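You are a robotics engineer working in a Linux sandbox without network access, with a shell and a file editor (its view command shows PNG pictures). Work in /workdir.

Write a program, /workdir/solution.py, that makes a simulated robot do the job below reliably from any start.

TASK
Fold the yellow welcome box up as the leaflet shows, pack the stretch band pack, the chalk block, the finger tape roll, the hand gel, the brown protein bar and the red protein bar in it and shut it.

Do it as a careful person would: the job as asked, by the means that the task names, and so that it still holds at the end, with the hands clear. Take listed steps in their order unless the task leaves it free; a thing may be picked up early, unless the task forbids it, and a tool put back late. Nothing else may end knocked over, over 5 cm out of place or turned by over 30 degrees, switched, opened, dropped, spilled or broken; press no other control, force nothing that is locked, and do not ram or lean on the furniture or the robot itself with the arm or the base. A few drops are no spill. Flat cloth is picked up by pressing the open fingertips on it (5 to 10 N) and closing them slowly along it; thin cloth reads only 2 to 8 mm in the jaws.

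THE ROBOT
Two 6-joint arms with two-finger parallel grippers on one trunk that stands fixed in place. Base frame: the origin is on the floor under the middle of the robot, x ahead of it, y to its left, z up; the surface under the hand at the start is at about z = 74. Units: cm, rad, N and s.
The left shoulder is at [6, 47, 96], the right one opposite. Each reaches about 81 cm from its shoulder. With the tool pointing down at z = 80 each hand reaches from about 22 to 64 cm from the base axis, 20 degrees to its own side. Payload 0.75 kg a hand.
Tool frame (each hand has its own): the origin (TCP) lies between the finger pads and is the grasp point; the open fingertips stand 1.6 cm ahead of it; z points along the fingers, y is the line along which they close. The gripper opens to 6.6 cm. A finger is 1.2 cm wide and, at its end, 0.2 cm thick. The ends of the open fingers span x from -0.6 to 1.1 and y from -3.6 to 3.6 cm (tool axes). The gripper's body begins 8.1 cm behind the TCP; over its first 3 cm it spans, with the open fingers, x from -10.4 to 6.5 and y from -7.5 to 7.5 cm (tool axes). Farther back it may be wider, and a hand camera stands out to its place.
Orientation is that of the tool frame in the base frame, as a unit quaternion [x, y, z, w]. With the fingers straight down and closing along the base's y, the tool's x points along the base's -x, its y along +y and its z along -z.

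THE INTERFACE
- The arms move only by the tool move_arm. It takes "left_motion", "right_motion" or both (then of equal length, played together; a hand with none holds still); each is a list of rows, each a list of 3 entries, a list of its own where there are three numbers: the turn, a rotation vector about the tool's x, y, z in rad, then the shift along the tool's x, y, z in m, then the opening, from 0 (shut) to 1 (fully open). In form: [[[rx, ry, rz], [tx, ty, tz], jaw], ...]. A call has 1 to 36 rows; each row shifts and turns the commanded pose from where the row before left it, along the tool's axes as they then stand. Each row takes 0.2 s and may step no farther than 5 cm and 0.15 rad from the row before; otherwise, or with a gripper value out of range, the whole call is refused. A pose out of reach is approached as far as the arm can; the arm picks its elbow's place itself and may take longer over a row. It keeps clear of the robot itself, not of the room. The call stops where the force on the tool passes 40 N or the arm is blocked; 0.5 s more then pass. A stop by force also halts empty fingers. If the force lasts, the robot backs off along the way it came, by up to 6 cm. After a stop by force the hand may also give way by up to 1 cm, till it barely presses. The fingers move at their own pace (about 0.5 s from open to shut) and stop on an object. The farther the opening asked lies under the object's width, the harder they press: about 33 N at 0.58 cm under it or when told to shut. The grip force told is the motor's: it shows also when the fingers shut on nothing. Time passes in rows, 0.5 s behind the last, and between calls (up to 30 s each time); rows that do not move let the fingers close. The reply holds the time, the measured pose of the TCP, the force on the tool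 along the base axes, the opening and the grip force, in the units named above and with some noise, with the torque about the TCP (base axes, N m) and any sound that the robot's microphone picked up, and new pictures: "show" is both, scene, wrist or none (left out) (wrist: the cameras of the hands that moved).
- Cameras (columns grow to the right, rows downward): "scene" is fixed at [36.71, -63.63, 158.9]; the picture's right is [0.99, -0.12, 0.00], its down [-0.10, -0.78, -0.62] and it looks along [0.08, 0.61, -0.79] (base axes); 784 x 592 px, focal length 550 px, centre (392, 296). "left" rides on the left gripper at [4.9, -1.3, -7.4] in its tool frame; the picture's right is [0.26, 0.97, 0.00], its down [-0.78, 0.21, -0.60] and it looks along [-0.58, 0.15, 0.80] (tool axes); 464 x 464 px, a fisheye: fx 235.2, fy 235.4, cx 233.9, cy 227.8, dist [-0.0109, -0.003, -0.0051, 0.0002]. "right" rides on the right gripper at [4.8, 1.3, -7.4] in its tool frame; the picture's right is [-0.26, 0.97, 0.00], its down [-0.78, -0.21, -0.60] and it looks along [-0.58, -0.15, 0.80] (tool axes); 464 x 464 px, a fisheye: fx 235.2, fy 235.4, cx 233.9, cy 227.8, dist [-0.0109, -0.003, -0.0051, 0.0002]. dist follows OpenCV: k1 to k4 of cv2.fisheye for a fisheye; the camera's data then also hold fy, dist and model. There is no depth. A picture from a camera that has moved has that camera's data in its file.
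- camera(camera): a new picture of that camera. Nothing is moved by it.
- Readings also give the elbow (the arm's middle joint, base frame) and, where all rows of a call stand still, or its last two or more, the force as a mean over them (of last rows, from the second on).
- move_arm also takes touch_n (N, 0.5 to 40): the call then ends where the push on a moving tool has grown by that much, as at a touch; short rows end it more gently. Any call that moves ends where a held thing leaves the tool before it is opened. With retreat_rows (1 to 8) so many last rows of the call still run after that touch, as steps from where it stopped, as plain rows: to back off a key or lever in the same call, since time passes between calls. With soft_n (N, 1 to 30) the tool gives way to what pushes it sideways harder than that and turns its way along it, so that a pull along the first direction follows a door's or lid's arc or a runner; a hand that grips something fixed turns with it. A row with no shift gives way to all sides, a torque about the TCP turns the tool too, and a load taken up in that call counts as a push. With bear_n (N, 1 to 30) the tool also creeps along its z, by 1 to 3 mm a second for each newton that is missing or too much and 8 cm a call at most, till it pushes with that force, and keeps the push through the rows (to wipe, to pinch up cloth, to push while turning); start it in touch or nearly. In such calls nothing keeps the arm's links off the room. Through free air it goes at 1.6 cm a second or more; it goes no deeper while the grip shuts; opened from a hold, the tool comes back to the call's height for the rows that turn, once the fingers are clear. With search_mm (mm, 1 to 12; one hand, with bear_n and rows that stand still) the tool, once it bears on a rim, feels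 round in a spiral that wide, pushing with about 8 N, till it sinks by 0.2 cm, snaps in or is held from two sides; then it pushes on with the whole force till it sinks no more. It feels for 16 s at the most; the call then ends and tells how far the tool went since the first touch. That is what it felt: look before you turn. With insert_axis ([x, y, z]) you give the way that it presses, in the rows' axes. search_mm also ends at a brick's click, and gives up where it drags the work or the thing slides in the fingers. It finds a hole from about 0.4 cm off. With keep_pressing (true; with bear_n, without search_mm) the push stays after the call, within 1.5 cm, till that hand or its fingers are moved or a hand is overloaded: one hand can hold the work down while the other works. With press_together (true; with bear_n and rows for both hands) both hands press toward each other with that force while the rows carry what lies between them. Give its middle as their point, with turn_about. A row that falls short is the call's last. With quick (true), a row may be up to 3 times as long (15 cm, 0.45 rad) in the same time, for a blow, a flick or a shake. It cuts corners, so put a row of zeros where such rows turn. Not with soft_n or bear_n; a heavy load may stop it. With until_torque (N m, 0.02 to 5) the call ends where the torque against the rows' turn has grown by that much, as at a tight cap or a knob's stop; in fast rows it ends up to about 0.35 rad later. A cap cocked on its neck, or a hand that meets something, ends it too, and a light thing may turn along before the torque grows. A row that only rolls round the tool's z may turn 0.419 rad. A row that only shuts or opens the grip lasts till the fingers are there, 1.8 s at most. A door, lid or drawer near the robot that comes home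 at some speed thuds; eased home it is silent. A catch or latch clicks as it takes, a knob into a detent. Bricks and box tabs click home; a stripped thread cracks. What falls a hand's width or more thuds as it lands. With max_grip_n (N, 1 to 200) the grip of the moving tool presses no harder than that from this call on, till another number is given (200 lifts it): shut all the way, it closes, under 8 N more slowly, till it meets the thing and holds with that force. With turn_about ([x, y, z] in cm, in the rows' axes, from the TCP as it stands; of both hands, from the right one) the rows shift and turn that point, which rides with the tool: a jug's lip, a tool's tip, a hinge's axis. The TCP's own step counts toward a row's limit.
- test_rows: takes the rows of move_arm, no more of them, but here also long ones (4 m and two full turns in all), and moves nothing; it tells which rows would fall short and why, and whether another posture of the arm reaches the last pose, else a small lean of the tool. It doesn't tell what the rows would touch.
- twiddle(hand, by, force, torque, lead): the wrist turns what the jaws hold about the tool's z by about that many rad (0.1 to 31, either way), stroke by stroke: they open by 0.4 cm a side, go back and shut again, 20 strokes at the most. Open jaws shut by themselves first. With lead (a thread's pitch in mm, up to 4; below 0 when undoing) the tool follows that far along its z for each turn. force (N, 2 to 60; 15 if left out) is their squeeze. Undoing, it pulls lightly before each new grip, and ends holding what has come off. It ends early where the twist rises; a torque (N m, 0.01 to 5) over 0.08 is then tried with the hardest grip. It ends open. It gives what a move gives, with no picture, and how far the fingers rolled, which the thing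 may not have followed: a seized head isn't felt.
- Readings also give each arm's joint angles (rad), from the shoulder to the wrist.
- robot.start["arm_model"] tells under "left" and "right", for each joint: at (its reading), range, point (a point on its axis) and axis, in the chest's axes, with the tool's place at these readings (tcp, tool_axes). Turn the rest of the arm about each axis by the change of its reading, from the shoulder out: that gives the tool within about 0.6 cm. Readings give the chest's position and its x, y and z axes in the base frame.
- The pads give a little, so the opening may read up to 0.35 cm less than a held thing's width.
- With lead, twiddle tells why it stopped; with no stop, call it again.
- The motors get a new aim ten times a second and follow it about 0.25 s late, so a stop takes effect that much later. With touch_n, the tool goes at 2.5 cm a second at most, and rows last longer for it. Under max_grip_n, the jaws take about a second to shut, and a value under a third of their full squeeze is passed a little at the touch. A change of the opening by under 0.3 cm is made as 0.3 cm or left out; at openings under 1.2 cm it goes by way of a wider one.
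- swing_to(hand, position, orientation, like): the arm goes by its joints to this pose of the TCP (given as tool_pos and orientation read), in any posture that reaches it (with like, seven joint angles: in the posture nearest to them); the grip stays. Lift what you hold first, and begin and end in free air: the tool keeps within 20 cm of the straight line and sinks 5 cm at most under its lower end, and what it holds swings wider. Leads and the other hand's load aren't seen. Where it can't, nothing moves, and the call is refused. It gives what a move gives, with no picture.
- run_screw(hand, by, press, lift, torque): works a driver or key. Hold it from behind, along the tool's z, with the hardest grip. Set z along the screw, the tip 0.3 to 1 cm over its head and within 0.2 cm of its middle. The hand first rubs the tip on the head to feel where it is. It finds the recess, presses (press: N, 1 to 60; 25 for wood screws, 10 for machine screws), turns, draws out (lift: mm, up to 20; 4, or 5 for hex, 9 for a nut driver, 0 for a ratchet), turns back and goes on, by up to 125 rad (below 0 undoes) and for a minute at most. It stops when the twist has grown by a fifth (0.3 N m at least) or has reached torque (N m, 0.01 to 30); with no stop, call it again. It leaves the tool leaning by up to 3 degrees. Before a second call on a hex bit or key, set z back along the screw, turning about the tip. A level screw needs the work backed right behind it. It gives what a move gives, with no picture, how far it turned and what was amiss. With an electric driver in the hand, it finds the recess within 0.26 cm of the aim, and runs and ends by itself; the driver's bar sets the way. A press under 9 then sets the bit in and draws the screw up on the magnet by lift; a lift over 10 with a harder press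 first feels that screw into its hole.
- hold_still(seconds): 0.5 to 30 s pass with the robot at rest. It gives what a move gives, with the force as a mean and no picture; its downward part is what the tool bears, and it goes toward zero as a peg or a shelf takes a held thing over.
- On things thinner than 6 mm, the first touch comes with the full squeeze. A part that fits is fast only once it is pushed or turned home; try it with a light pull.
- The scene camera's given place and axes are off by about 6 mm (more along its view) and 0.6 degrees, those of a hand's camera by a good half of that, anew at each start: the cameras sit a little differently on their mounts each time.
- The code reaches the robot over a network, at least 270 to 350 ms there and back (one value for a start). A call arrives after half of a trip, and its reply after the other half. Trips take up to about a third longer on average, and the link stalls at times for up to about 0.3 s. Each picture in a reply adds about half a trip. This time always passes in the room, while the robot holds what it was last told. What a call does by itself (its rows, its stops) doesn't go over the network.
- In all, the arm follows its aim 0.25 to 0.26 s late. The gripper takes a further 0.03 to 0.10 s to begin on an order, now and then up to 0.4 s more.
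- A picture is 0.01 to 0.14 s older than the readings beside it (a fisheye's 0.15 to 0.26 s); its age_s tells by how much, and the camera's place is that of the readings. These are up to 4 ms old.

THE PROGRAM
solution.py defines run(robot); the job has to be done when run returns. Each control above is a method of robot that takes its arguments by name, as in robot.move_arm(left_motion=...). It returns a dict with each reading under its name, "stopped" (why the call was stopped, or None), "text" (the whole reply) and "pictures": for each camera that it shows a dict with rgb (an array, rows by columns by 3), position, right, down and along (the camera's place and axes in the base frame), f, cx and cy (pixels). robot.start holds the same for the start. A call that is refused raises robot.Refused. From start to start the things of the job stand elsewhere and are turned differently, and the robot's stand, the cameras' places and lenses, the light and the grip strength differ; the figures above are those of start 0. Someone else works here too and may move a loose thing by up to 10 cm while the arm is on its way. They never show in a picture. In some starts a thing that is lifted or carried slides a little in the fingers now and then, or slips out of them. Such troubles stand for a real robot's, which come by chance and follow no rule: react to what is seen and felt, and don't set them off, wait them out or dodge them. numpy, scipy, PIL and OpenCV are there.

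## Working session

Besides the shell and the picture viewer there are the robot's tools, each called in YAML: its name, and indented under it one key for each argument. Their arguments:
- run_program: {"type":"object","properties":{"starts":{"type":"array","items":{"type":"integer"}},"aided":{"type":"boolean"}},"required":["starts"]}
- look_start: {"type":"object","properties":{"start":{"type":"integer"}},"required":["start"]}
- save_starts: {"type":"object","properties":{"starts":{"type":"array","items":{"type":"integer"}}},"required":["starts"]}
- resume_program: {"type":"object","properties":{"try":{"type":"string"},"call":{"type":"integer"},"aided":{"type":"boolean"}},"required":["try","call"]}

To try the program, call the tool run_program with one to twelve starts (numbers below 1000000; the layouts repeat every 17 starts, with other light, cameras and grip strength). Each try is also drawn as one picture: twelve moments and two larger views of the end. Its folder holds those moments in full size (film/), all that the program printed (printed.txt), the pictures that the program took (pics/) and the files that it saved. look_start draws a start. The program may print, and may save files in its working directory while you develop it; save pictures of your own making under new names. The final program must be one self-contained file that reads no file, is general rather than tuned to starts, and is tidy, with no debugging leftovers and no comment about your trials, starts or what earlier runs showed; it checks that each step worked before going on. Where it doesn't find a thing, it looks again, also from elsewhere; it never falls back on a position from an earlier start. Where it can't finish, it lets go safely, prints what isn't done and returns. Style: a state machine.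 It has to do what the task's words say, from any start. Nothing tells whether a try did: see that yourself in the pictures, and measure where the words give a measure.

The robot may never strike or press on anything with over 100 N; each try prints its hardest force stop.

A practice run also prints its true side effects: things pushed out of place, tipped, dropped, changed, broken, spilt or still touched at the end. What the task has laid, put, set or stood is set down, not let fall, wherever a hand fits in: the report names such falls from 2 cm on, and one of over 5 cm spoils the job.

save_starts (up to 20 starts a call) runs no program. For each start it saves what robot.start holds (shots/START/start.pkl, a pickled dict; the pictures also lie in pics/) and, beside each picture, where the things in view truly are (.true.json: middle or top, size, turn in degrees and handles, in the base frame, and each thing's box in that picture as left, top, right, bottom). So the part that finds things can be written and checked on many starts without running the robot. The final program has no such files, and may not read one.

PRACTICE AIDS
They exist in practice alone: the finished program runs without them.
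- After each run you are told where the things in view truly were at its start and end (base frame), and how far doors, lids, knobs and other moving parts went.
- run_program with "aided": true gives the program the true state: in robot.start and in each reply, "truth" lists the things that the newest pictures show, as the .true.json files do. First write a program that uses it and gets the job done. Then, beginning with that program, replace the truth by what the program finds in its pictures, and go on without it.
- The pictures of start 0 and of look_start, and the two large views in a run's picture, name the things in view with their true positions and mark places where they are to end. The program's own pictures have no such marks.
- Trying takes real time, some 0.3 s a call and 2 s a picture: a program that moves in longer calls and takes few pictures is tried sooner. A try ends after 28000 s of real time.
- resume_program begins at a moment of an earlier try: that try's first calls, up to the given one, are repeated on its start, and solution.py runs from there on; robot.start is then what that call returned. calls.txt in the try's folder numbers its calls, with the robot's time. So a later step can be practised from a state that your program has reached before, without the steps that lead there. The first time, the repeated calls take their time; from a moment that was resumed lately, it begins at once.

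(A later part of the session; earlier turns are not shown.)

run_program:
  starts: [227,142,159,244]
  aided: true

```text
start 227: the program ran to its end; ended at 1018 s after 414 calls; force stops 0; side effects: none; picture: runs/134_start227/film.png
truly, at the start (base frame, cm): yellow welcome box middle [27.8, -27.5, 74.1], turned 130.0 degrees; stretch band pack middle [58.0, 0.4, 75.0], turned -52.0 degrees; yellow welcome box inside top [27.7, -27.6, 74.3], turned 130.0 degrees; chalk block middle [53.7, -7.7, 75.1], turned -145.0 degrees; finger tape roll middle [64.0, -9.6, 75.2], turned -128.0 degrees; hand gel middle [52.1, -18.4, 75.0], turned -43.0 degrees; brown protein bar middle [38.8, -1.3, 74.9], turned -34.0 degrees; red protein bar middle [45.5, 1.5, 74.9], turned -38.0 degrees; box leaflet middle [59.5, -46.1, 87.3], turned -146.0 degrees; yellow welcome box left side middle [36.4, -37.7, 74.1], turned to 0.0 degrees (shut 90.0, open 0.0); yellow welcome box left front ear middle [45.0, -30.5, 74.1], turned to -0.0 degrees (shut 90.0, open 0.0); yellow welcome box right front ear middle [27.8, -10.0, 74.1], turned to -0.0 degrees (shut 90.0, open 0.0); yellow welcome box left back ear middle [27.8, -45.0, 74.1], turned to 0.0 degrees (shut 90.0, open 0.0); yellow welcome box front wall middle [36.5, -20.1, 74.1], turned to -0.0 degrees (shut 90.0, open 0.0); yellow welcome box wall top middle [38.9, -18.1, 74.1], turned to -0.0 degrees (shut 90.0, open 0.0); yellow welcome box inner wall middle [41.2, -16.2, 74.1], turned to -0.0 degrees (shut 90.0, open 0.0)
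truly, at the end (base frame, cm): yellow welcome box middle [36.7, -2.3, 74.1], turned -176.0 degrees; yellow welcome box inside top [36.7, -2.5, 74.3], turned -176.0 degrees; chalk block middle [39.2, -73.8, 75.1], turned 136.0 degrees; finger tape roll middle [34.2, -69.2, 75.2], turned 157.0 degrees; hand gel middle [29.4, -64.5, 75.0], turned -44.0 degrees; brown protein bar middle [58.7, 24.4, 74.9], turned 6.0 degrees; red protein bar middle [52.2, 18.4, 74.9], turned 6.0 degrees; yellow welcome box wall top middle [36.1, 6.0, 79.7], turned to 77.6 degrees (shut 90.0, open 0.0); yellow welcome box inner wall middle [36.1, 5.6, 77.1], turned to 101.5 degrees (shut 90.0, open 0.0); yellow welcome box front wall middle [36.1, 6.3, 76.9], turned to 89.6 degrees (shut 90.0, open 0.0); yellow welcome box left side middle [47.3, -1.6, 76.9], turned to 90.1 degrees (shut 90.0, open 0.0); yellow welcome box right front ear middle [28.4, 5.4, 76.9], turned to 89.6 degrees (shut 90.0, open 0.0); yellow welcome box left back ear middle [45.0, -10.2, 76.9], turned to 87.5 degrees (shut 90.0, open 0.0); yellow welcome box right side middle [26.1, -3.1, 76.9], turned to 90.1 degrees (shut 90.0, open 0.0); yellow welcome box right back ear middle [29.6, -11.3, 76.9], turned to 88.5 degrees (shut 90.0, open 0.0); yellow welcome box back wall middle [37.5, -13.7, 74.1], turned to 0.0 degrees (shut 90.0, open 0.0)
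truly, parts that move: yellow welcome box left side turns from 90 (shut) to 0 (open) degrees: 0 at the start, 0 to 151 on the way, 90.1 at the end; yellow welcome box left front ear turns from 90 (shut) to 0 (open) degrees: -0 at the start, -44.3 to 150.6 on the way, 89.8 at the end; yellow welcome box right front ear turns from 90 (shut) to 0 (open) degrees: -0 at the start, -49.3 to 150.2 on the way, 89.6 at the end; yellow welcome box left back ear turns from 90 (shut) to 0 (open) degrees: 0 at the start, -44.2 to 149.1 on the way, 87.5 at the end; yellow welcome box front wall turns from 90 (shut) to 0 (open) degrees: -0 at the start, -0.1 to 90.5 on the way, 89.6 at the end; yellow welcome box wall top turns from 90 (shut) to 0 (open) degrees: -0 at the start, -0.3 to 97.7 on the way, 77.6 at the end; yellow welcome box inner wall turns from 90 (shut) to 0 (open) degrees: -0 at the start, -0 to 109.1 on the way, 101.5 at the end; yellow welcome box right side turns from 90 (shut) to 0 (open) degrees: 0 at the start, 0 to 152.2 on the way, 90.1 at the end

start 142: the program ran to its end; ended at 982 s after 394 calls; force stops 0; side effects: none; picture: runs/134_start142/film.png
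truly, at the start (base frame, cm): yellow welcome box middle [27.8, -27.5, 74.1], turned 130.0 degrees; stretch band pack middle [58.0, 0.4, 75.0], turned -52.0 degrees; yellow welcome box inside top [27.7, -27.6, 74.3], turned 130.0 degrees; chalk block middle [53.7, -7.7, 75.1], turned -145.0 degrees; finger tape roll middle [64.0, -9.6, 75.2], turned -128.0 degrees; hand gel middle [52.1, -18.4, 75.0], turned -43.0 degrees; brown protein bar middle [38.8, -1.3, 74.9], turned -34.0 degrees; red protein bar middle [45.5, 1.5, 74.9], turned -38.0 degrees; box leaflet middle [59.5, -46.1, 87.3], turned -146.0 degrees; yellow welcome box left front ear middle [45.0, -30.5, 74.1], turned to -0.0 degrees (shut 90.0, open 0.0); yellow welcome box left side middle [36.4, -37.7, 74.1], turned to 0.0 degrees (shut 90.0, open 0.0); yellow welcome box front wall middle [36.5, -20.1, 74.1], turned to -0.0 degrees (shut 90.0, open 0.0); yellow welcome box wall top middle [38.9, -18.1, 74.1], turned to -0.0 degrees (shut 90.0, open 0.0); yellow welcome box left back ear middle [27.8, -45.0, 74.1], turned to 0.0 degrees (shut 90.0, open 0.0); yellow welcome box inner wall middle [41.2, -16.2, 74.1], turned to -0.0 degrees (shut 90.0, open 0.0); yellow welcome box right front ear middle [27.8, -10.0, 74.1], turned to -0.0 degrees (shut 90.0, open 0.0)
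truly, at the end (base frame, cm): yellow welcome box middle [36.8, -2.8, 74.2], turned -178.0 degrees; stretch band pack middle [65.0, 30.5, 75.0], turned 6.0 degrees; yellow welcome box inside top [36.8, -3.0, 74.3], turned -178.0 degrees; chalk block middle [38.9, -73.9, 75.1], turned 136.0 degrees; finger tape roll middle [34.0, -69.2, 75.2], turned 147.0 degrees; hand gel middle [29.5, -64.7, 75.0], turned -44.0 degrees; brown protein bar middle [58.5, 23.7, 74.9], turned 5.0 degrees; red protein bar middle [52.4, 18.1, 74.9], turned 5.0 degrees; yellow welcome box wall top middle [36.5, 5.6, 79.7], turned to 77.2 degrees (shut 90.0, open 0.0); yellow welcome box inner wall middle [36.5, 5.2, 77.1], turned to 101.9 degrees (shut 90.0, open 0.0); yellow welcome box front wall middle [36.5, 5.9, 76.9], turned to 89.6 degrees (shut 90.0, open 0.0); yellow welcome box left side middle [47.4, -2.5, 76.9], turned to 89.8 degrees (shut 90.0, open 0.0); yellow welcome box right front ear middle [28.8, 5.3, 76.9], turned to 89.6 degrees (shut 90.0, open 0.0); yellow welcome box left back ear middle [44.8, -11.0, 76.9], turned to 87.7 degrees (shut 90.0, open 0.0); yellow welcome box right side middle [26.1, -3.1, 76.9], turned to 89.9 degrees (shut 90.0, open 0.0); yellow welcome box right back ear middle [29.3, -11.4, 76.9], turned to 88.3 degrees (shut 90.0, open 0.0)
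truly, parts that move: yellow welcome box left front ear turns from 90 (shut) to 0 (open) degrees: -0 at the start, -37 to 149.4 on the way, 88.2 at the end; yellow welcome box left side turns from 90 (shut) to 0 (open) degrees: 0 at the start, 0 to 149.1 on the way, 89.8 at the end; yellow welcome box front wall turns from 90 (shut) to 0 (open) degrees: -0 at the start, -0.1 to 90.5 on the way, 89.6 at the end; yellow welcome box wall top turns from 90 (shut) to 0 (open) degrees: -0 at the start, -0.3 to 98.1 on the way, 77.2 at the end; yellow welcome box left back ear turns from 90 (shut) to 0 (open) degrees: 0 at the start, -36.9 to 149.5 on the way, 87.7 at the end; yellow welcome box inner wall turns from 90 (shut) to 0 (open) degrees: -0 at the start, -0 to 109.7 on the way, 101.9 at the end; yellow welcome box right front ear turns from 90 (shut) to 0 (open) degrees: -0 at the start, -47.3 to 150.3 on the way, 89.6 at the end; yellow welcome box back wall turns from 90 (shut) to 0 (open) degrees: -0 at the start, -0.1 to 0.2 on the way, -0 at the end

start 159: the program ran to its end; ended at 991 s after 406 calls; force stops 0; side effects: none; picture: runs/134_start159/film.png
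truly, at the start (base frame, cm): yellow welcome box middle [27.8, -27.5, 74.1], turned 130.0 degrees; stretch band pack middle [58.0, 0.4, 75.0], turned -52.0 degrees; yellow welcome box inside top [27.7, -27.6, 74.3], turned 130.0 degrees; chalk block middle [53.7, -7.7, 75.1], turned -145.0 degrees; finger tape roll middle [64.0, -9.6, 75.2], turned -128.0 degrees; hand gel middle [52.1, -18.4, 75.0], turned -43.0 degrees; brown protein bar middle [38.8, -1.3, 74.9], turned -34.0 degrees; red protein bar middle [45.5, 1.5, 74.9], turned -38.0 degrees; yellow welcome box left front ear middle [45.0, -30.5, 74.1], turned to -0.0 degrees (shut 90.0, open 0.0); yellow welcome box left side middle [36.4, -37.7, 74.1], turned to 0.0 degrees (shut 90.0, open 0.0); box leaflet middle [59.5, -46.1, 87.3], turned -146.0 degrees; yellow welcome box front wall middle [36.5, -20.1, 74.1], turned to -0.0 degrees (shut 90.0, open 0.0); yellow welcome box wall top middle [38.9, -18.1, 74.1], turned to -0.0 degrees (shut 90.0, open 0.0); yellow welcome box inner wall middle [41.2, -16.2, 74.1], turned to -0.0 degrees (shut 90.0, open 0.0); yellow welcome box left back ear middle [27.8, -45.0, 74.1], turned to 0.0 degrees (shut 90.0, open 0.0); yellow welcome box right front ear middle [27.8, -10.0, 74.1], turned to -0.0 degrees (shut 90.0, open 0.0)
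truly, at the end (base frame, cm): yellow welcome box middle [36.0, -2.3, 74.2], turned -175.0 degrees; stretch band pack middle [65.3, 31.1, 75.0], turned 6.0 degrees; yellow welcome box inside top [36.1, -2.5, 74.3], turned -175.0 degrees; chalk block middle [39.3, -74.3, 75.1], turned 135.0 degrees; finger tape roll middle [34.4, -69.2, 75.2], turned 166.0 degrees; hand gel middle [29.6, -64.4, 75.0], turned -45.0 degrees; brown protein bar middle [58.4, 24.2, 74.9], turned 5.0 degrees; red protein bar middle [52.5, 18.3, 74.9], turned 5.0 degrees; yellow welcome box wall top middle [35.3, 6.0, 79.7], turned to 77.0 degrees (shut 90.0, open 0.0); yellow welcome box inner wall middle [35.3, 5.7, 77.1], turned to 102.0 degrees (shut 90.0, open 0.0); yellow welcome box front wall middle [35.3, 6.4, 76.9], turned to 89.6 degrees (shut 90.0, open 0.0); yellow welcome box left side middle [46.6, -1.4, 76.9], turned to 90.2 degrees (shut 90.0, open 0.0); yellow welcome box right front ear middle [27.6, 5.3, 76.9], turned to 89.6 degrees (shut 90.0, open 0.0); yellow welcome box left back ear middle [44.5, -10.0, 76.9], turned to 87.1 degrees (shut 90.0, open 0.0); yellow welcome box right side middle [25.4, -3.2, 76.9], turned to 90.1 degrees (shut 90.0, open 0.0); yellow welcome box right back ear middle [29.1, -11.3, 76.9], turned to 88.4 degrees (shut 90.0, open 0.0)
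truly, parts that move: yellow welcome box left front ear turns from 90 (shut) to 0 (open) degrees: -0 at the start, -50.2 to 150.6 on the way, 90.9 at the end; yellow welcome box left side turns from 90 (shut) to 0 (open) degrees: 0 at the start, 0 to 152.6 on the way, 90.2 at the end; yellow welcome box front wall turns from 90 (shut) to 0 (open) degrees: -0 at the start, -0.1 to 90.2 on the way, 89.6 at the end; yellow welcome box wall top turns from 90 (shut) to 0 (open) degrees: -0 at the start, -0.2 to 97.3 on the way, 77 at the end; yellow welcome box inner wall turns from 90 (shut) to 0 (open) degrees: -0 at the start, -0 to 109.9 on the way, 102 at the end; yellow welcome box left back ear turns from 90 (shut) to 0 (open) degrees: 0 at the start, -50.1 to 148.5 on the way, 87.1 at the end; yellow welcome box right front ear turns from 90 (shut) to 0 (open) degrees: -0 at the start, -45.8 to 150.7 on the way, 89.6 at the end; yellow welcome box back wall turns from 90 (shut) to 0 (open) degrees: -0 at the start, -0.1 to 0.2 on the way, -0 at the end

start 244: the program ran to its end; ended at 375 s after 153 calls; force stops 0; side effects: none; picture: runs/134_start244/film.png
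truly, at the start (base frame, cm): yellow welcome box middle [27.8, -27.5, 74.1], turned 130.0 degrees; stretch band pack middle [58.0, 0.4, 75.0], turned -52.0 degrees; yellow welcome box inside top [27.7, -27.6, 74.3], turned 130.0 degrees; chalk block middle [53.7, -7.7, 75.1], turned -145.0 degrees; finger tape roll middle [64.0, -9.6, 75.2], turned -128.0 degrees; hand gel middle [52.1, -18.4, 75.0], turned -43.0 degrees; brown protein bar middle [38.8, -1.3, 74.9], turned -34.0 degrees; red protein bar middle [45.5, 1.5, 74.9], turned -38.0 degrees; yellow welcome box right front ear middle [27.8, -10.0, 74.1], turned to -0.0 degrees (shut 90.0, open 0.0); yellow welcome box front wall middle [36.5, -20.1, 74.1], turned to -0.0 degrees (shut 90.0, open 0.0); yellow welcome box inner wall middle [41.2, -16.2, 74.1], turned to -0.0 degrees (shut 90.0, open 0.0); yellow welcome box left front ear middle [45.0, -30.5, 74.1], turned to -0.0 degrees (shut 90.0, open 0.0); yellow welcome box wall top middle [38.9, -18.1, 74.1], turned to -0.0 degrees (shut 90.0, open 0.0); yellow welcome box left side middle [36.4, -37.7, 74.1], turned to 0.0 degrees (shut 90.0, open 0.0); yellow welcome box right side middle [19.1, -17.2, 74.1], turned to 0.0 degrees (shut 90.0, open 0.0); box leaflet middle [59.5, -46.1, 87.3], turned -146.0 degrees
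truly, at the end (base frame, cm): yellow welcome box middle [27.8, -27.5, 74.1], turned 130.0 degrees; stretch band pack middle [58.0, 0.4, 75.0], turned -52.0 degrees; yellow welcome box inside top [27.7, -27.6, 74.3], turned 130.0 degrees; chalk block middle [53.7, -7.7, 75.1], turned -145.0 degrees; finger tape roll middle [69.5, -12.2, 75.2], turned -123.0 degrees; hand gel middle [29.5, -64.9, 75.0], turned -44.0 degrees; brown protein bar middle [60.1, 25.4, 74.9], turned 5.0 degrees; red protein bar middle [54.3, 19.8, 74.9], turned 5.0 degrees; yellow welcome box left side middle [36.4, -37.7, 74.1], turned to 0.0 degrees (shut 90.0, open 0.0); yellow welcome box left back ear middle [27.8, -45.0, 74.1], turned to 0.0 degrees (shut 90.0, open 0.0); yellow welcome box left front ear middle [45.0, -30.5, 74.1], turned to -0.0 degrees (shut 90.0, open 0.0); yellow welcome box back wall middle [19.0, -34.8, 74.1], turned to -0.0 degrees (shut 90.0, open 0.0); yellow welcome box front wall middle [36.5, -20.1, 74.1], turned to -0.0 degrees (shut 90.0, open 0.0); yellow welcome box left lid wing middle [18.4, -51.5, 74.1], turned to 0.0 degrees (shut 90.0, open 0.0); yellow welcome box wall top middle [38.9, -18.1, 74.1], turned to -0.0 degrees (shut 90.0, open 0.0); box leaflet middle [59.5, -46.1, 87.3], turned -146.0 degrees
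truly, parts that move: yellow welcome box right front ear turns from 90 (shut) to 0 (open) degrees: -0 at the start, -0 to -0 on the way, -0 at the end; yellow welcome box front wall turns from 90 (shut) to 0 (open) degrees: -0 at the start, -0 to -0 on the way, -0 at the end; yellow welcome box inner wall turns from 90 (shut) to 0 (open) degrees: -0 at the start, -0 to -0 on the way, -0 at the end; yellow welcome box left front ear turns from 90 (shut) to 0 (open) degrees: -0 at the start, -0 to -0 on the way, -0 at the end; yellow welcome box wall top turns from 90 (shut) to 0 (open) degrees: -0 at the start, -0 to -0 on the way, -0 at the end; yellow welcome box left side turns from 90 (shut) to 0 (open) degrees: 0 at the start, 0 to 0 on the way, 0 at the end; yellow welcome box right side turns from 90 (shut) to 0 (open) degrees: 0 at the start, 0 to 0 on the way, 0 at the end; yellow welcome box left back ear turns from 90 (shut) to 0 (open) degrees: 0 at the start, 0 to 0 on the way, 0 at the end
#99 clear_bench: the finger tape roll has moved
#111 clear_bench: there is no place for the finger tape roll to wait
#123 clear_bench: there is no place for the finger tape roll to wait
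#135 clear_bench: there is no place for the finger tape roll to wait
#149 clear_bench: there is no place for the finger tape roll to wait
#151 Not done: the box is not folded up; the stretch band pack is not packed; the chalk block is not packed; the finger tape roll is not packed; the hand gel is not packed; the brown protein bar is not packed; the red protein bar is not packed; the lid is not shut
```

```bash
cd /workdir && for s in 227 142 159; do echo == $s; sed -n '/MARK raise_front /,$p' runs/134_start$s/dbg.txt | cut -c1-230 | grep -v 'set_to_work [lr]' | grep -v ' drag ' ; done
```

```text
== 227
== MARK raise_front #327 t=805
#331   V [ 36.08 -13.55] -33.6 q 0.68 0.68 0.67 0.65 0.66 0.63 {} T 36.3 -13.2 -34/0 fbe=88 nfe=90
#337   V [36.1  -8.47] -12.6 q 0.75 {} T 35.6 -8.1 -12/0 fbe=88 ffe=90 nbe=89 nfe=89
#340   V [35.62 -8.64] -11.5 q 0.78 {} T 35.6 -8.1 -12/0 fbe=88 nfe=89
#346   V [ 35.94 -10.71] -19.4 q 0.75 0.75 0.72 0.78 0.73 0.77 {} T 35.6 -10.3 -18/0 fbe=88 ffe=90 nbe=89 nfe=89
#346   choose set_to_work [0, 20, 10, 1, 25, 28, 30, 15] [2.08 1.67] 2.3s
#351   V [ 35.27 -10.38] -19.4 q 0.97 {} T 35.6 -10.3 -18/0 fbe=88 fs=89 nbe=89 ns=89
#352 start_flap l d [-0.02  0.14 -0.12] F [-5.  5.  2.] op 6.59 
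#353 start_flap l d [-0.06  0.07  0.01] F [-7.  8.  9.] op 6.59 
#354 start_flap l d [ 0.03 -0.04  0.05] F [-2. 11.  6.] op 6.59 
#355 start_flap l d [-0.15  0.03  0.05] F [-1. 20. 15.] op 6.59 r d [0.22 0.11 0.2 ] F [-3. -6. 29.] op 0.00 
#356 start_flap l d [ 0.21  0.29 -0.37] F [-3. 24.  8.] op 6.62 
#357 start_flap l d [ 0.26  0.08 -0.07] F [ 6. -6. -3.] op 6.59 r d [0.21 0.09 0.2 ] F [-4. -2. 30.] op 0.00 
#358 fold_flap l d [ 0.17  0.46 -0.08] F [-9. 10. 12.] op 6.59 
#359 fold_flap l d [-0.02  0.01  0.06] F [-4. 13.  1.] op 6.59 
#360 fold_flap l d [ 0.07  0.05 -0.03] F [ 8. -8. -1.] op 6.59 
#363   V [ 35.7 -10.6] -19.2 q 0.91 0.9 {'front': 43} T 35.6 -10.3 -19/0 fbe=88 ffe=90 fs=89 inner=8 nbe=89 ns=89 rim=4
== MARK roll_front #363 t=882
#367   V [ 35.97 -10.74] -19.2 q 0.66 0.63 0.66 0.61 0.63 0.57 {} T 35.6 -10.3 -19/0 fbe=88 front=44 inner=8 nfe=90 ns=89 rim=4
#373   V [39.46 -1.61] -3.1 q 0.49 0.76 0.72 0.75 0.72 0.77 {} T 39.0 -1.3 -2/0 fbe=88 front=39 inner=8 nbe=89 nfe=89 ns=89 rim=3
#376   V [39.07 -1.84] -2.1 q 0.66 0.66 0.64 0.67 0.66 0.64 {} T 39.0 -1.3 -2/0 fbe=88 ffe=89 fs=89 front=39 inner=8 nfe=89 ns=89 rim=3
#382   V [37.2  -3.64] -0.5 q 1.0 {} T 36.8 -3.3 0/0 fbe=88 ffe=89 fs=89 front=39 nfe=89 ns=89 rim=3
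#386   V [36.87 -3.91] 0.5 q 0.7 0.69 0.69 0.7 0.7 0.71 {} T 36.8 -3.3 0/0 fbe=88 ffe=89 fs=89 front=39 nfe=89 ns=89 rim=3
#392   V [37.07 -3.04] 3.6 q 1.0 {} T 36.6 -2.7 5/0 fbe=88 ffe=89 fs=89 front=39 nbe=89 nfe=89 ns=89
#392   choose set_to_work [0, 0, 17, 10, 0, 15] [3.8  1.85] 1.7s
#397   V [36.49 -2.81] 3.4 q 0.7 0.71 0.4 0.26 0.68 0.41 {} T 36.6 -2.7 5/0 fbe=88 ffe=89 fs=89 inner=8 nbe=89 nfe=89 ns=89 rim=3
#398 roll_front l d [ 0.03 -0.1  -0.22] F [-3.  4.  2.] op 0.00 T 36.6 -2.7 5/0 fbe=88 ffe=89 fs=89 front=39 inner=8 nbe=89 ns=89 rim=3
#400 roll_front l d [0.36 0.3  0.2 ] F [-4.  8. 16.] op 2.21 T 36.6 -2.7 5/0 fbe=88 fs=90 front=88 inner=16 nbe=89 nfe=90 ns=90 rim=97
#402 roll_front l d [-0.11  0.28 -0.48] F [ 3. -2.  6.] op 2.78 T 36.5 -2.0 5/0 fbe=88 fs=90 front=90 inner=56 nbe=89 ns=90 rim=98
#403 clamp_front l d [-0.28  0.01 -0.41] F [ 2. -4.  7.] op 2.82 T 36.3 -1.5 5/0 fbe=88 fs=90 front=90 inner=61 nbe=89 ns=90 rim=98
#404 clamp_front l d [0.15 0.1  0.08] F [-3.  4.  1.] op 1.98 T 36.5 -1.8 4/0 fbe=88 fs=90 front=89 inner=87 nbe=89 ns=90 rim=81
#405 clamp_front l d [-0.05  0.4  -0.28] F [-2.  4.  0.] op 2.24 T 36.4 -1.4 4/0 fbe=88 fs=90 front=89 inner=82 nbe=89 ns=90 rim=84
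#406 clamp_front l d [ 0.33 -0.46  0.5 ] F [ 0. -0. -4.] op 0.83 T 36.8 -2.5 4/1 fbe=88 fs=90 front=90 inner=109 nbe=88 ns=90 rim=71
#407 clamp_front l d [-0.24  0.27 -0.52] F [ 1. -1.  7.] op 0.86 T 36.5 -2.3 4/0 fbe=88 fs=90 front=90 inner=106 nbe=88 ns=90 rim=74
#408 clamp_front l d [-0.27  0.38 -0.53] F [-0.  0.  4.] op 0.90 T 36.5 -2.1 4/0 fbe=88 fs=90 front=90 inner=105 nbe=88 ns=90 rim=75
#409 clamp_front l d [-0.27  0.38 -0.53] F [-2.  3.  0.] op 0.90 T 36.5 -2.2 4/0 fbe=88 fs=90 front=90 inner=105 nbe=88 ns=90 rim=75
#410 clamp_front l d [ 0.08 -0.06  0.08] F [-0.  1. -4.] op 6.59 T 36.7 -2.3 4/0 fbe=88 fs=90 front=90 inner=102 nbe=88 ns=90 rim=78
#414   V [36.94 -2.6 ] 3.3 q 0.61 0.68 0.99 1.0 0.86 0.92 0.85 0.84 {'front': 88, 'inner': 90} T 36.7 -2.3 4/0 fbe=88 fs=90 front=90 inner=102 nbe=88 nfe=90 ns=90 rim=78
== MARK lock_front #414 t=1018
== 142
== MARK raise_front #318 t=797
#322   V [ 36.56 -13.92] -34.6 q 0.98 {} T 36.4 -13.6 -34/0 fbe=89 nfe=90
#328   V [35.67 -7.98] -12.9 q 1.0 {} T 35.4 -7.8 -12/0 fbe=89 ffe=89 nbe=89 nfe=89
#331   V [35.66 -8.14] -12.6 q 0.99 {} T 35.4 -7.8 -12/0 fbe=89 nfe=89
#337   V [ 35.96 -10.76] -19.3 q 0.98 {} T 35.8 -10.6 -19/0 fbe=89 fs=89 nbe=89 nfe=89
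#337   choose set_to_work [0, 20, 10, 1, 25, 28, 30, 15] [2.06 1.83] 2.2s
#342   V [ 35.59 -10.53] -19.7 q 0.97 {} T 35.8 -10.5 -19/0 fbe=89 fs=89 nbe=89 ns=88
#343 start_flap l d [ 0.15  0.13 -0.23] F [-5.  5.  3.] op 6.59 
#345 start_flap l d [-0.15  0.08 -0.05] F [-1.  2.  7.] op 6.59 
#346 start_flap l d [-0.2   0.03  0.01] F [-5. 12.  4.] op 6.59 
#347 start_flap l d [-0.27  0.1   0.05] F [-1. 18. 12.] op 6.59 r d [0.12 0.12 0.24] F [-0. -2. 28.] op 0.00 
#348 start_flap l d [-0.05  0.08 -0.07] F [-4. 22.  8.] op 6.62 
#349 start_flap l d [ 0.23 -0.03  0.1 ] F [ 7. -5. -4.] op 6.59 r d [0.09 0.06 0.26] F [ 1.  2. 27.] op 0.00 
#350 fold_flap l d [-0.05  0.3  -0.08] F [-5.  6.  8.] op 6.59 
#351 fold_flap l d [-0.01 -0.1   0.07] F [-5. 11.  1.] op 6.59 
#352 fold_flap l d [ 0.23  0.14 -0.22] F [ 6. -9. -2.] op 6.59 
#355   V [ 35.88 -10.79] -19.8 q 0.91 0.91 {'front': 43} T 35.8 -10.7 -19/0 fbe=89 ffe=89 front=43 inner=11 nbe=89 ns=88 rim=5
== MARK roll_front #355 t=874
#359   V [ 36.1  -10.88] -19.6 q 0.98 {} T 35.8 -10.6 -19/0 fbe=89 front=42 inner=11 nbe=89 nfe=90 ns=88 rim=5
#365   V [39.09 -1.49] -5.1 q 0.95 {} T 38.9 -1.2 -5/0 fbe=88 front=38 inner=10 nbe=89 nfe=89 ns=88 rim=4
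#368   V [39.21 -1.54] -5.1 q 1.0 {} T 38.9 -1.2 -5/0 fbe=88 ffe=88 fs=88 front=38 inner=10 nfe=89 ns=88 rim=4
#374   V [37.19 -3.62] 2.0 q 0.99 {} T 36.8 -3.5 3/0 fbe=88 ffe=88 front=38 nbe=89 nfe=89 ns=88 rim=4
#374   choose set_to_work [0, 0, 18, 10, 0, 15] [3.95 1.71] 1.7s
#379   V [36.72 -3.37] 1.7 q 0.79 {} T 36.8 -3.5 3/0 fbe=88 ffe=88 fs=88 inner=10 nbe=89 nfe=89 ns=88 rim=4
#380 roll_front l d [-0.18  0.3   0.24] F [-4.  4.  3.] op 0.00 T 36.8 -3.5 3/0 fbe=88 ffe=88 fs=88 front=38 inner=10 nbe=89 nfe=89 ns=88 rim=4
#382 roll_front l d [0.23 0.17 0.2 ] F [-5.  8. 18.] op 2.22 T 36.8 -3.5 3/0 fbe=88 front=90 inner=16 nbe=89 nfe=90 ns=90 rim=93
#384 roll_front l d [-0.19  0.33 -0.39] F [ 2. -1.  7.] op 2.81 T 36.7 -2.6 3/0 fbe=88 fs=90 front=90 inner=54 nbe=89 ns=90 rim=98
#385 clamp_front l d [-0.21  0.02 -0.44] F [-0. -2.  9.] op 2.85 T 36.6 -2.2 3/0 fbe=88 fs=90 front=90 inner=60 nbe=89 ns=90 rim=98
#386 clamp_front l d [0.27 0.24 0.  ] F [-3.  3.  1.] op 0.81 T 36.8 -2.9 2/0 fbe=88 fs=90 front=90 inner=110 nbe=88 ns=90 rim=70
#387 clamp_front l d [ 0.    0.01 -0.04] F [ 4. -7. 17.] op 0.81 T 36.8 -2.9 2/0 fbe=88 fs=90 front=90 inner=107 nbe=88 ns=90 rim=73
#388 clamp_front l d [ 0.02  0.03 -0.05] F [ 2. -4. 13.] op 0.81 T 36.8 -2.9 2/0 fbe=88 fs=90 front=90 inner=105 nbe=88 ns=90 rim=76
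#389 clamp_front l d [ 0.02  0.04 -0.06] F [ 1. -3. 11.] op 0.81 T 36.8 -2.9 2/0 fbe=88 fs=90 front=90 inner=104 nbe=88 ns=90 rim=76
#390 clamp_front l d [ 0.13 -0.06  0.08] F [-5.  6.  1.] op 6.55 T 36.8 -2.8 2/0 fbe=88 fs=90 front=90 inner=102 nbe=88 ns=90 rim=77
#394   V [37.11 -2.96] 1.2 q 0.84 0.83 0.99 0.99 0.87 0.9 0.86 0.86 {'front': 88, 'inner': 90} T 36.8 -2.8 2/0 fbe=88 fs=90 front=90 inner=102 nbe=88 nfe=90 ns=90 rim=77
== MARK lock_front #394 t=982
== 159
== MARK raise_front #322 t=791
#326   V [ 36.22 -13.54] -35.6 q 1.0 {} T 36.2 -13.1 -35/0 fbe=88 nfe=90
#332   V [36.43 -8.42] -12.2 q 1.0 {} T 36.2 -8.0 -12/0 fbe=88 nbe=89 nfe=90
#335   V [36.27 -8.51] -11.8 q 0.96 {} T 36.2 -8.0 -12/0 fbe=88 nfe=90
#341   V [ 36.18 -10.55] -19.1 q 1.0 {} T 36.0 -10.2 -19/0 fbe=88 ffe=90 nbe=89 nfe=90
#341   choose set_to_work [0, 20, 10, 1, 25, 28, 30, 15] [2.12 1.7 ] 2.3s
#346   V [ 35.78 -10.22] -19.4 q 0.94 {} T 36.0 -10.1 -19/0 fbe=88 fs=86 nbe=89 ns=87
#347 start_flap l d [0.11 0.19 0.01] F [-6.  4.  2.] op 6.55 
#348 start_flap l d [0.05 0.2  0.02] F [-7.  8.  8.] op 6.58 
#349 start_flap l d [-0.11 -0.01  0.03] F [-6. 13.  6.] op 6.60 
#350 start_flap l d [-0.23  0.08  0.06] F [-0. 15. 11.] op 6.60 r d [-0.11  0.14  0.17] F [-3. -4. 32.] op 0.00 
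#351 start_flap l d [ 0.02  0.22 -0.25] F [-3. 21.  7.] op 6.60 
#352 start_flap l d [0.34 0.22 0.01] F [ 6. -6. -3.] op 6.55 r d [-0.13  0.07  0.18] F [-2. -1. 30.] op 0.00 
#353 fold_flap l d [ 0.06  0.25 -0.06] F [-5.  6.  6.] op 6.55 
#354 fold_flap l d [-0.17 -0.    0.16] F [-4. 11.  2.] op 6.58 
#355 fold_flap l d [0.08 0.08 0.04] F [ 5. -6. -3.] op 6.55 
#358   V [ 36.45 -10.6 ] -19.5 q 0.85 0.86 {'front': 40} T 36.0 -10.2 -19/0 fbe=88 ffe=90 front=44 inner=8 nbe=89 ns=87 rim=6
== MARK roll_front #358 t=868
#362   V [ 36.14 -10.61] -19.1 q 0.98 {} T 36.0 -10.2 -19/0 fbe=88 front=44 inner=8 nbe=89 nfe=90 ns=87 rim=6
#368   V [39.08 -1.8 ] -1.8 q 0.8 {} T 38.9 -1.3 -2/0 fbe=88 front=39 inner=8 nbe=89 nfe=89 ns=87 rim=5
#371   V [39.01 -1.83] -1.6 q 1.0 {} T 38.9 -1.3 -2/0 fbe=88 ffe=89 fs=86 front=39 inner=8 nfe=89 ns=87 rim=5
#377   V [37.21 -3.41] -0.6 q 0.9 {} T 36.6 -3.1 1/0 fbe=88 ffe=89 fs=86 front=39 nfe=89 ns=87 rim=5
#380   V [36.9  -3.56] 0.2 q 0.99 {} T 36.6 -3.1 1/0 fbe=88 ffe=89 fs=86 front=39 inner=8 nfe=89 ns=87 rim=5
#386   V [36.9  -3.37] 4.3 q 0.89 {} T 36.2 -3.1 6/0 fbe=88 ffe=89 front=39 nbe=89 nfe=89 ns=87 rim=5
#386   choose set_to_work [0, 5, 19, 22, 0, 15] [3.9  1.57] 2.2s
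#391   V [36.27 -3.29] 4.5 q 0.8 {} T 36.3 -3.1 6/0 fbe=88 ffe=89 fs=86 front=39 inner=8 nbe=89 nfe=89 ns=87 rim=5
#392 roll_front l d [0.12 0.2  0.29] F [-3.  4.  3.] op 0.00 T 36.2 -3.1 6/0 fbe=88 ffe=89 fs=86 front=39 inner=8 nbe=89 ns=87 rim=5
#394 roll_front l d [0.11 0.29 0.21] F [-2.  8. 16.] op 2.16 T 36.2 -3.1 6/0 fbe=88 front=88 inner=16 nbe=89 nfe=90 ns=90 rim=97
#396 roll_front l d [-0.2   0.35 -0.31] F [ 2. -2.  4.] op 2.83 T 36.1 -2.4 5/0 fbe=87 fs=90 front=89 inner=56 nbe=89 ns=90 rim=97
#397 clamp_front l d [-0.39  0.33 -0.85] F [ 1. -2.  5.] op 2.83 T 35.9 -1.6 5/0 fbe=87 fs=90 front=89 inner=63 nbe=89 ns=90 rim=97
#398 clamp_front l d [0.27 0.1  0.12] F [-2.  3. -1.] op 0.82 T 36.2 -2.4 5/0 fbe=87 fs=90 front=90 inner=110 nbe=88 ns=90 rim=70
#399 clamp_front l d [-0.07 -0.   -0.09] F [ 4. -6. 13.] op 0.84 T 36.1 -2.4 5/0 fbe=87 fs=90 front=90 inner=107 nbe=88 ns=90 rim=74
#400 clamp_front l d [-0.11  0.06 -0.14] F [ 0. -1.  8.] op 0.86 T 36.0 -2.4 5/0 fbe=87 fs=90 front=90 inner=104 nbe=88 ns=90 rim=76
#401 clamp_front l d [-0.13  0.11 -0.14] F [-0. -1.  8.] op 0.89 T 36.0 -2.3 5/0 fbe=87 fs=90 front=90 inner=104 nbe=88 ns=90 rim=77
#402 clamp_front l d [ 0.09 -0.05  0.04] F [-1.  0. -1.] op 6.60 T 36.0 -2.3 5/0 fbe=87 fs=90 front=90 inner=102 nbe=88 ns=90 rim=77
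#406   V [36.35 -2.58] 4.4 q 0.82 0.76 0.99 0.99 0.66 0.68 0.78 0.82 {'front': 88, 'inner': 90} T 36.0 -2.3 5/0 fbe=87 fs=90 front=90 inner=102 nbe=88 nfe=90 ns=90 rim=77
== MARK lock_front #406 t=990
```

```bash
cd /workdir && cat dev/packer.py; sed -n '/MARK clear_bench4/,$p' runs/134_start244/dbg.txt | cut -c1-200 | head -50
```

```text
LOOKOUTS = ((-6, 25), (9, 25), (0, 2), (-10, 12), (15, 12), (0, 33), (19, 24), (16, 0), (-14, 0))


class Packer(Folder):
    """Finding the things, and carrying them into the box."""

    def __init__(self, robot):
        super().__init__(robot)
        self.overviews, self.first_places, self.last_held, self.waiting = {}, {}, {}, {}
        self.packed = []
        self.set_down = None

    def seen_again(self, view, thing, lying, misfit):
        return next((seen for seen in patches(view, thing, lying.p[2], misfit) if apart(seen.p, lying.p) < 2.0), None)

    def supports(self, point):
        """The heights at which a thing may lie flat at this place, the lowest first."""
        u, v, _ = self.box.own(point)
        return [TABLE] if abs(u) > 10.6 or abs(v) > 8.6 else [TABLE + CARD, TABLE + CARD + LAYER]

    def lookouts(self):
        """Where to look for a thing, in the box's axes: before the box, around and in it, and on the way to the strips."""
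        yield from LOOKOUTS
        for strip, part in product(self.bench.strips, (0.6, 1.1)):
            yield tuple(self.box.own(strip.first)[:2] * part)

    def overview(self, spot):
        if spot not in self.overviews:
            self.overviews[spot] = self.view_down(self.nearer(self.box(*spot)), self.box(*spot), 17)
        return self.overviews[spot]

    def seek(self, thing):
        """Look for a thing, first where it was left; closer pictures must agree.

        One that has been handled may have fallen askew, and then looks less like itself."""
        handled = thing in self.last_held
        left_at = self.last_held[thing] if handled else self.waiting.get(thing)
        spots = [] if left_at is None else [tuple(self.box.own(left_at)[:2])]
        for spot in (*spots, *self.lookouts()):
            close = handled and spot in spots
            with suppress(OutOfReach):
                for rough in patches(self.overview(spot), thing, TABLE + handled, 4.5 if close else 2.0 + handled)[:2]:
                    if close and apart(rough.p, left_at) > 14:
                        continue
                    lying, views = (self.range_on if handled else self.look_closer)(self.nearer(rough.p), thing, rough)
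                    if lying:
                        return lying, [*views, *self.overviews.values()]
        raise Setback(f'the {thing.name} is not to be seen')

    def view_over(self, arm, point):
        return self.view_down(arm, point * [1, 1, 0] + UP * TABLE - level(point - arm.kin.shoulder) * 4, 15)

    def look_closer(self, arm, thing, rough):
        for aside in (0, 4, -4):
            view = self.view_over(arm, rough.p + self.box.R[:, 1] * aside)
            lying = self.seen_again(view, thing, rough, 1.2)
            if lying:
                return lying, [view]
        return None, []

    def range_on(self, arm, thing, rough):
        """Where a thing lies and how high, from two pictures."""
        middle = rough.p - self.box.R[:, 1] * 4 * (len(self.supports(rough.p)) > 1)
        views = [self.view_over(arm, middle + self.box.R[:, 0] * aside) for aside in (5, -5)]
        pairs = [pair for floor in TABLE + np.arange(-0.4, 5, 0.2)
                 for pair in product(*[patches(view, thing, floor, 5.0) for view in views])
                 if max(apart(seen.p, rough.p) for seen in pair) < 3.5]
        pair = min(pairs, key=lambda two: apart(two[0].p, two[1].p) + (two[0].misfit + two[1].misfit) / 10, default=None)
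        if pair is None or apart(pair[0].p, pair[1].p) > 1.0:
            return None, views
        lying = min(pair, key=lambda seen: seen.misfit)._replace(p=(pair[0].p + pair[1].p) / 2)
        for floor in self.supports(lying.p):
            if abs(lying.p[2] - floor) < 0.7 or lying.p[2] < floor < TABLE + 1:
                return lying._replace(p=np.r_[lying.p[:2], floor]), views
        return lying, views

    def room_beside(self, box, lying, thing):
        """How wide the gap is between a box and a thing outside it, and the way from the thing to the box."""
        middle = box.own(lying.p)
        way = box.R @ np.r_[middle[:2].clip([-10.8, -8.8], [10.8, 8.8]) - middle[:2], 0]
        half = np.abs(unit(way) @ spin(UP, lying.heading))[:2] @ thing.size[:2] / 2
        return np.linalg.norm(way) - half, unit(way)

    def make_room(self, thing, lying):
        """Slide the box away from a thing that lies too close to it, or back if it is far from its place."""
        home = flat_box(*self.bench.packing_place, self.box.folds)
        goal = self.box if self.lies_near(self.bench.packing_place, 6.5) else home
        gap, way = self.room_beside(goal, lying, thing)
        if self.supports(lying.p) == [TABLE] and gap < 3.2:
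            aside = goal.p + way * (4.5 - gap) - home.p
            goal = flat_box(*(home.p + unit(aside) * min(np.linalg.norm(aside), 5.5))[:2], goal.yaw, goal.folds)
        if apart(goal.p, self.box.p) < 1.2:
            return False
        self.haul(goal)
        self.overviews.clear()
        return True

    def free_spot(self, thing, lying, strip):
        """The first place on a strip where the table is bare and no other thing waits."""
        _, first, last, heading = strip
        R, size = spin(UP, heading), np.array(thing.size)
        outline = (size * list(product((-0.5, 0, 0.5), (-0.6, 0.6), [0]))) @ R.T
        room = Room([self.overview(tuple(self.box.own(first + (last - first) / 5)[:2].round()))], self.box, thing, lying)
        for way in np.arange(size[0] / 2, apart(first, last) - size[0] / 2, 0.25):
            spot = first + unit(last - first) * way
            taken = any((np.abs((p - spot) @ R) < (size + other.size) / 2 + 2.1).all() for other, p in self.waiting.items())
            if not taken and room.clearance(room.low, np.array(list(filter(self.bench.bears, spot + outline)))).min() > 0:
                return Lying(spot, heading)
        raise OutOfReach('a strip is full')

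    def put_aside(self, thing, lying, views):
        """Take a thing to the nearer arm's strip, or to the other if that one has no room or its arm no grasp."""
        for strip in sorted(self.bench.strips, key=lambda strip: strip.arm != self.nearer(lying.p).name):
            arm = getattr(self, strip.arm)
            try:
                goal = self.free_spot(thing, lying, strip)
                grasp = self.choose_grasp(arm, thing, lying, views, goal)
            except OutOfReach:
                continue
            self.carry(arm, thing, lying, grasp, goal)
            seen, _ = self.look_closer(arm, thing, goal)
            if seen is None:
                raise Setback(f'the {thing.name} does not lie where it was put')
            self.first_places[thing], self.waiting[thing] = seen, seen.p
            del self.last_held[thing]
            return
        raise Setback(f'there is no place for the {thing.name} to wait')

    def carry_poses(self, thing, lying, goal, turn, flip, lean, righting, play, shift):
        """The poses at which a thing is taken and let go: at a goal on the table, or else at its place in the box."""
        return [grasp_pose(lying, turn, lean, min(thing.size[1] + play, FULL_OPENING), shift),
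                grasp_pose(goal or slot_in(self.box, thing), flip, lean - righting, thing.size[1] + 0.6, shift)]

    def choose_grasp(self, arm, thing, lying, views, goal=None):
        room, poses = Room(views, self.box, thing, lying), partial(self.carry_poses, thing, lying, goal)

        def dislike(turn, flip, lean, righting, play, shift):
            pick = poses(turn, flip, lean, righting, play, shift)[0]
            roll = 1 + level(pick.R[:, 0]) @ level(pick.p - arm.kin.shoulder)
            body = balls(arm, [pick])[0]
            fingers, hand = room.for_fingers(body[:FINGER_BALL_COUNT]), body[FINGER_BALL_COUNT:][:6]
            sunk = np.minimum(-room.for_hand(hand), TABLE + 9 - hand[:, 2] + hand[:, 3])
            lengthwise = abs(np.sin(np.radians(turn))) * (lying.misfit > 1.5)
            awkward = abs(lean - 10) / 40 + roll / 3 + (roll > 1.6) / 2 + flip / 360 + righting / 30
            insecure = abs(shift) / 2.5 + 2 * lengthwise - play * 1.4
            cramped = max(*sunk, 0) / 2 - min(*fingers, 0.5) / 2 - min(*fingers[:2], 0) * 2
            return awkward + insecure + cramped
        shifts = np.array([0, -0.2, 0.2, -0.39, 0.39]) * thing.size[0] if thing.symmetry == 180 else [0]
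        rightings = (0, 12, 22) if goal else (0,)
        options = product(range(0, 360, thing.symmetry), (0, 180), range(-30, 36, 5), rightings, (1.5, 0.8), shifts)
        leeway = max(0, -self.bench.elbow_room(np.r_[lying.p[:2], TABLE, 4][None]))
        return choose(dislike, candidates(arm, options, poses, self.box, leeway=leeway))

    def carry(self, arm, thing, lying, grasp, goal=None):
        def poses():
            return self.carry_poses(thing, lying, goal, *grasp)
        self.first_places.setdefault(thing, lying)
        self.travel(arm, above(poses()[0], self.box))
        seen = self.still_there(arm, thing, lying)
        if seen.misfit < lying.misfit * 2 + 1:
            twist = (seen.heading - lying.heading + thing.symmetry / 2) % thing.symmetry - thing.symmetry / 2
            lying = Lying(seen.p, lying.heading + twist * (thing.symmetry >= 90), lying.misfit)
        pick, put = poses()
        self.pick_up(arm, thing, lying, pick)
        if abs(arm.opening - thing.size[1]) > 0.6 or lying.p[2] not in self.supports(lying.p):
            self.lay_flat(arm, thing, min(lying.p[2] - self.supports(lying.p)[0], 2.5))
            raise Setback(f'the {thing.name} lay askew')
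        self.travel(arm, above(put, self.box)._replace(jaw=0.0))
        view = self.view(arm)
        if abs(arm.opening - thing.size[1]) > 0.8:
            raise Setback(f'the {thing.name} has slipped out of the jaws')
        if goal is None:
            self.locate(view)
        put = poses()[1]
        self.set_down = (arm, thing, put._replace(p=put.p - self.slide(arm, view, thing, pick, lying)))
        self.put_down()

    def still_there(self, arm, thing, lying):
        seen = self.seen_again(self.view(arm), thing, lying, max(lying.misfit * 2 + 3, 5.0 * (thing in self.last_held)))
        if seen is None:
            raise Setback(f'the {thing.name} has moved')
        return seen

    def pick_up(self, arm, thing, lying, pose):
        self.hover(arm, pose)
        self.still_there(arm, thing, lying)
        self.last_held.setdefault(thing, pose.p)
        for stage in (raised(pose, 0.7), pose):
            self.go(arm, stage, step=0.9)
            if arm.held_up > 0.65:
                raise Setback(f'a finger does not get down beside the {thing.name}')
        self.go(arm, Pose(jaw=0.0), rest=3, max_grip_n=thing.squeeze)
        self.set_down = (arm, thing, pose)
        if not thing.size[2] - 0.6 < arm.opening < thing.size[1] + 1.0:
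            raise Setback(f'the jaws miss the {thing.name}')

    def lay_flat(self, arm, thing, hang):
        """Put a thing that hangs askew in the jaws back where it first lay; one that is held on edge is tipped over."""
        on_edge = arm.opening < thing.size[1] - 0.6

        def poses(turn, bank):
            R, p, jaw, _ = grasp_pose(self.first_places[thing], turn, 0, FULL_OPENING)
            R = spin(R[:, 0], bank) @ R
            return [Pose(R, p + UP * (1.5 * on_edge + hang / 2) + level(R[:, 2]) * thing.size[1] / 2 * on_edge, jaw)]
        option = choose(lambda *option: (poses(*option)[0].R[:, 0] - poses(*option)[0].R[:, 2]) @ (U + V) / 2,
                        candidates(arm, product((0, 180), (-42, 42) if on_edge else (0,)), poses, self.box))
        pose = poses(*option)[0]._replace(jaw=0.0)
        self.go(arm, raised(above(Pose(*arm.aim, 0.0), self.box), hang))
        self.travel(arm, raised(above(pose, self.box), hang))
        self.set_down = (arm, thing, pose)
        self.put_down(FULL_OPENING)

    def slide(self, arm, view, thing, pick, lying):
        """How far a held thing has slid along the jaws."""
        held = arm.p + arm.R @ ((lying.p - pick.p) @ pick.R)
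        along = level(arm.R[:, 0])
        for seen in patches(view, thing, held[2], 0.8)[:1]:
            if 0.8 < np.linalg.norm(seen.p - held) < 3:
                return along * ((seen.p - held) @ along)
        return np.zeros(3)

    def hover(self, arm, pose):
        self.go(arm, above(pose, self.box), above(pose, self.box, 0.4))
        self.rig.settle(arm)

    def put_down(self, play=0.7):
        """Set what the jaws hold down at the place meant for it, and let go."""
        arm, thing, pose = self.set_down
        pose = pose._replace(jaw=0.0)
        if arm.opening > 1 and np.linalg.norm(arm.p - pose.p) > 1:
            if apart(arm.p, pose.p) > 4 or arm.lost:
                self.travel(arm, above(pose, self.box))
            self.hover(arm, pose)
            self.go(arm, pose, step=0.9)
        self.set_down, self.last_held[thing] = None, arm.p
        self.rig.go(arm, Pose(jaw=min(arm.opening + play, FULL_OPENING)), rest=1)
        self.rig.go(arm, above(Pose(*arm.aim), self.box), Pose(jaw=FULL_OPENING), step=2, max_grip_n=200)

    def is_packed(self, arm, thing):
        """Whether a thing lies at its place, and clear of where the lid's wings come down."""
        slot = slot_in(self.box, thing)
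        for look in (partial(self.view, arm), partial(self.view_over, self.left, slot.p - self.box.R[:, 1] * 4)):
            for seen in patches(look(), thing, slot.p[2], 1.5):
                u, v, _ = (seen.p - slot.p) @ self.box.R
                if abs(u) < 1.3 and abs(v) < 1.8 and abs(thing.slot[0] + u) + thing.size[1] / 2 < 9.5:
                    return True
        return False
== MARK clear_bench4 #91 t=198
#93   I finger ([64.3, -9.9, 74.0], 179, 0.5) T ([64.0, -9.6, 75.2], -128.0, 0)
#93   choose choose_grasp [210, 0, 35, 22, 1.5, 0] [1.4] 4.0s
#95   I finger ([64.3, -9.9, 74.0], 2, 0.4) T ([64.0, -9.6, 75.2], -128.0, 0)
#99   I finger None T ([69.5, -12.2, 75.2], -123.0, 0)
!! #99 clear_bench: the finger tape roll has moved
#103   V [ 27.71 -27.53] -50.6 q 1.0 {} T 27.8 -27.5 -50/0 
== MARK clear_bench5 #103 t=225
#107   I finger ([69.6, -12.6, 74.0], 99, 0.6) T ([69.5, -12.2, 75.2], -123.0, 0)
!! #111 clear_bench: there is no place for the finger tape roll to wait
#115   V [ 27.72 -27.53] -50.6 q 1.0 {} T 27.8 -27.5 -50/0 
== MARK clear_bench6 #115 t=260
#119   I finger ([69.6, -12.6, 74.0], 3, 0.6) T ([69.5, -12.2, 75.2], -123.0, 0)
!! #123 clear_bench: there is no place for the finger tape roll to wait
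#127   V [ 27.7  -27.51] -50.6 q 1.0 {} T 27.8 -27.5 -50/0 
== MARK clear_bench7 #127 t=296
#131   I finger ([69.7, -12.6, 74.0], 1, 0.6) T ([69.5, -12.2, 75.2], -123.0, 0)
!! #135 clear_bench: there is no place for the finger tape roll to wait
#139   V [ 27.7  -27.49] -50.6 q 1.0 {} T 27.8 -27.5 -50/0 
== MARK clear_bench8 #139 t=332
#145   I finger ([69.7, -12.6, 74.0], 5, 0.5) T ([69.5, -12.2, 75.2], -123.0, 0)
!! #149 clear_bench: there is no place for the finger tape roll to wait
== MARK give_up #151 t=368
!! #151 Not done: the box is not folded up; the stretch band pack is not packed; the chalk block is not packed; the finger tape roll is not packed; the hand gel is not packed; the brown protein bar is
```

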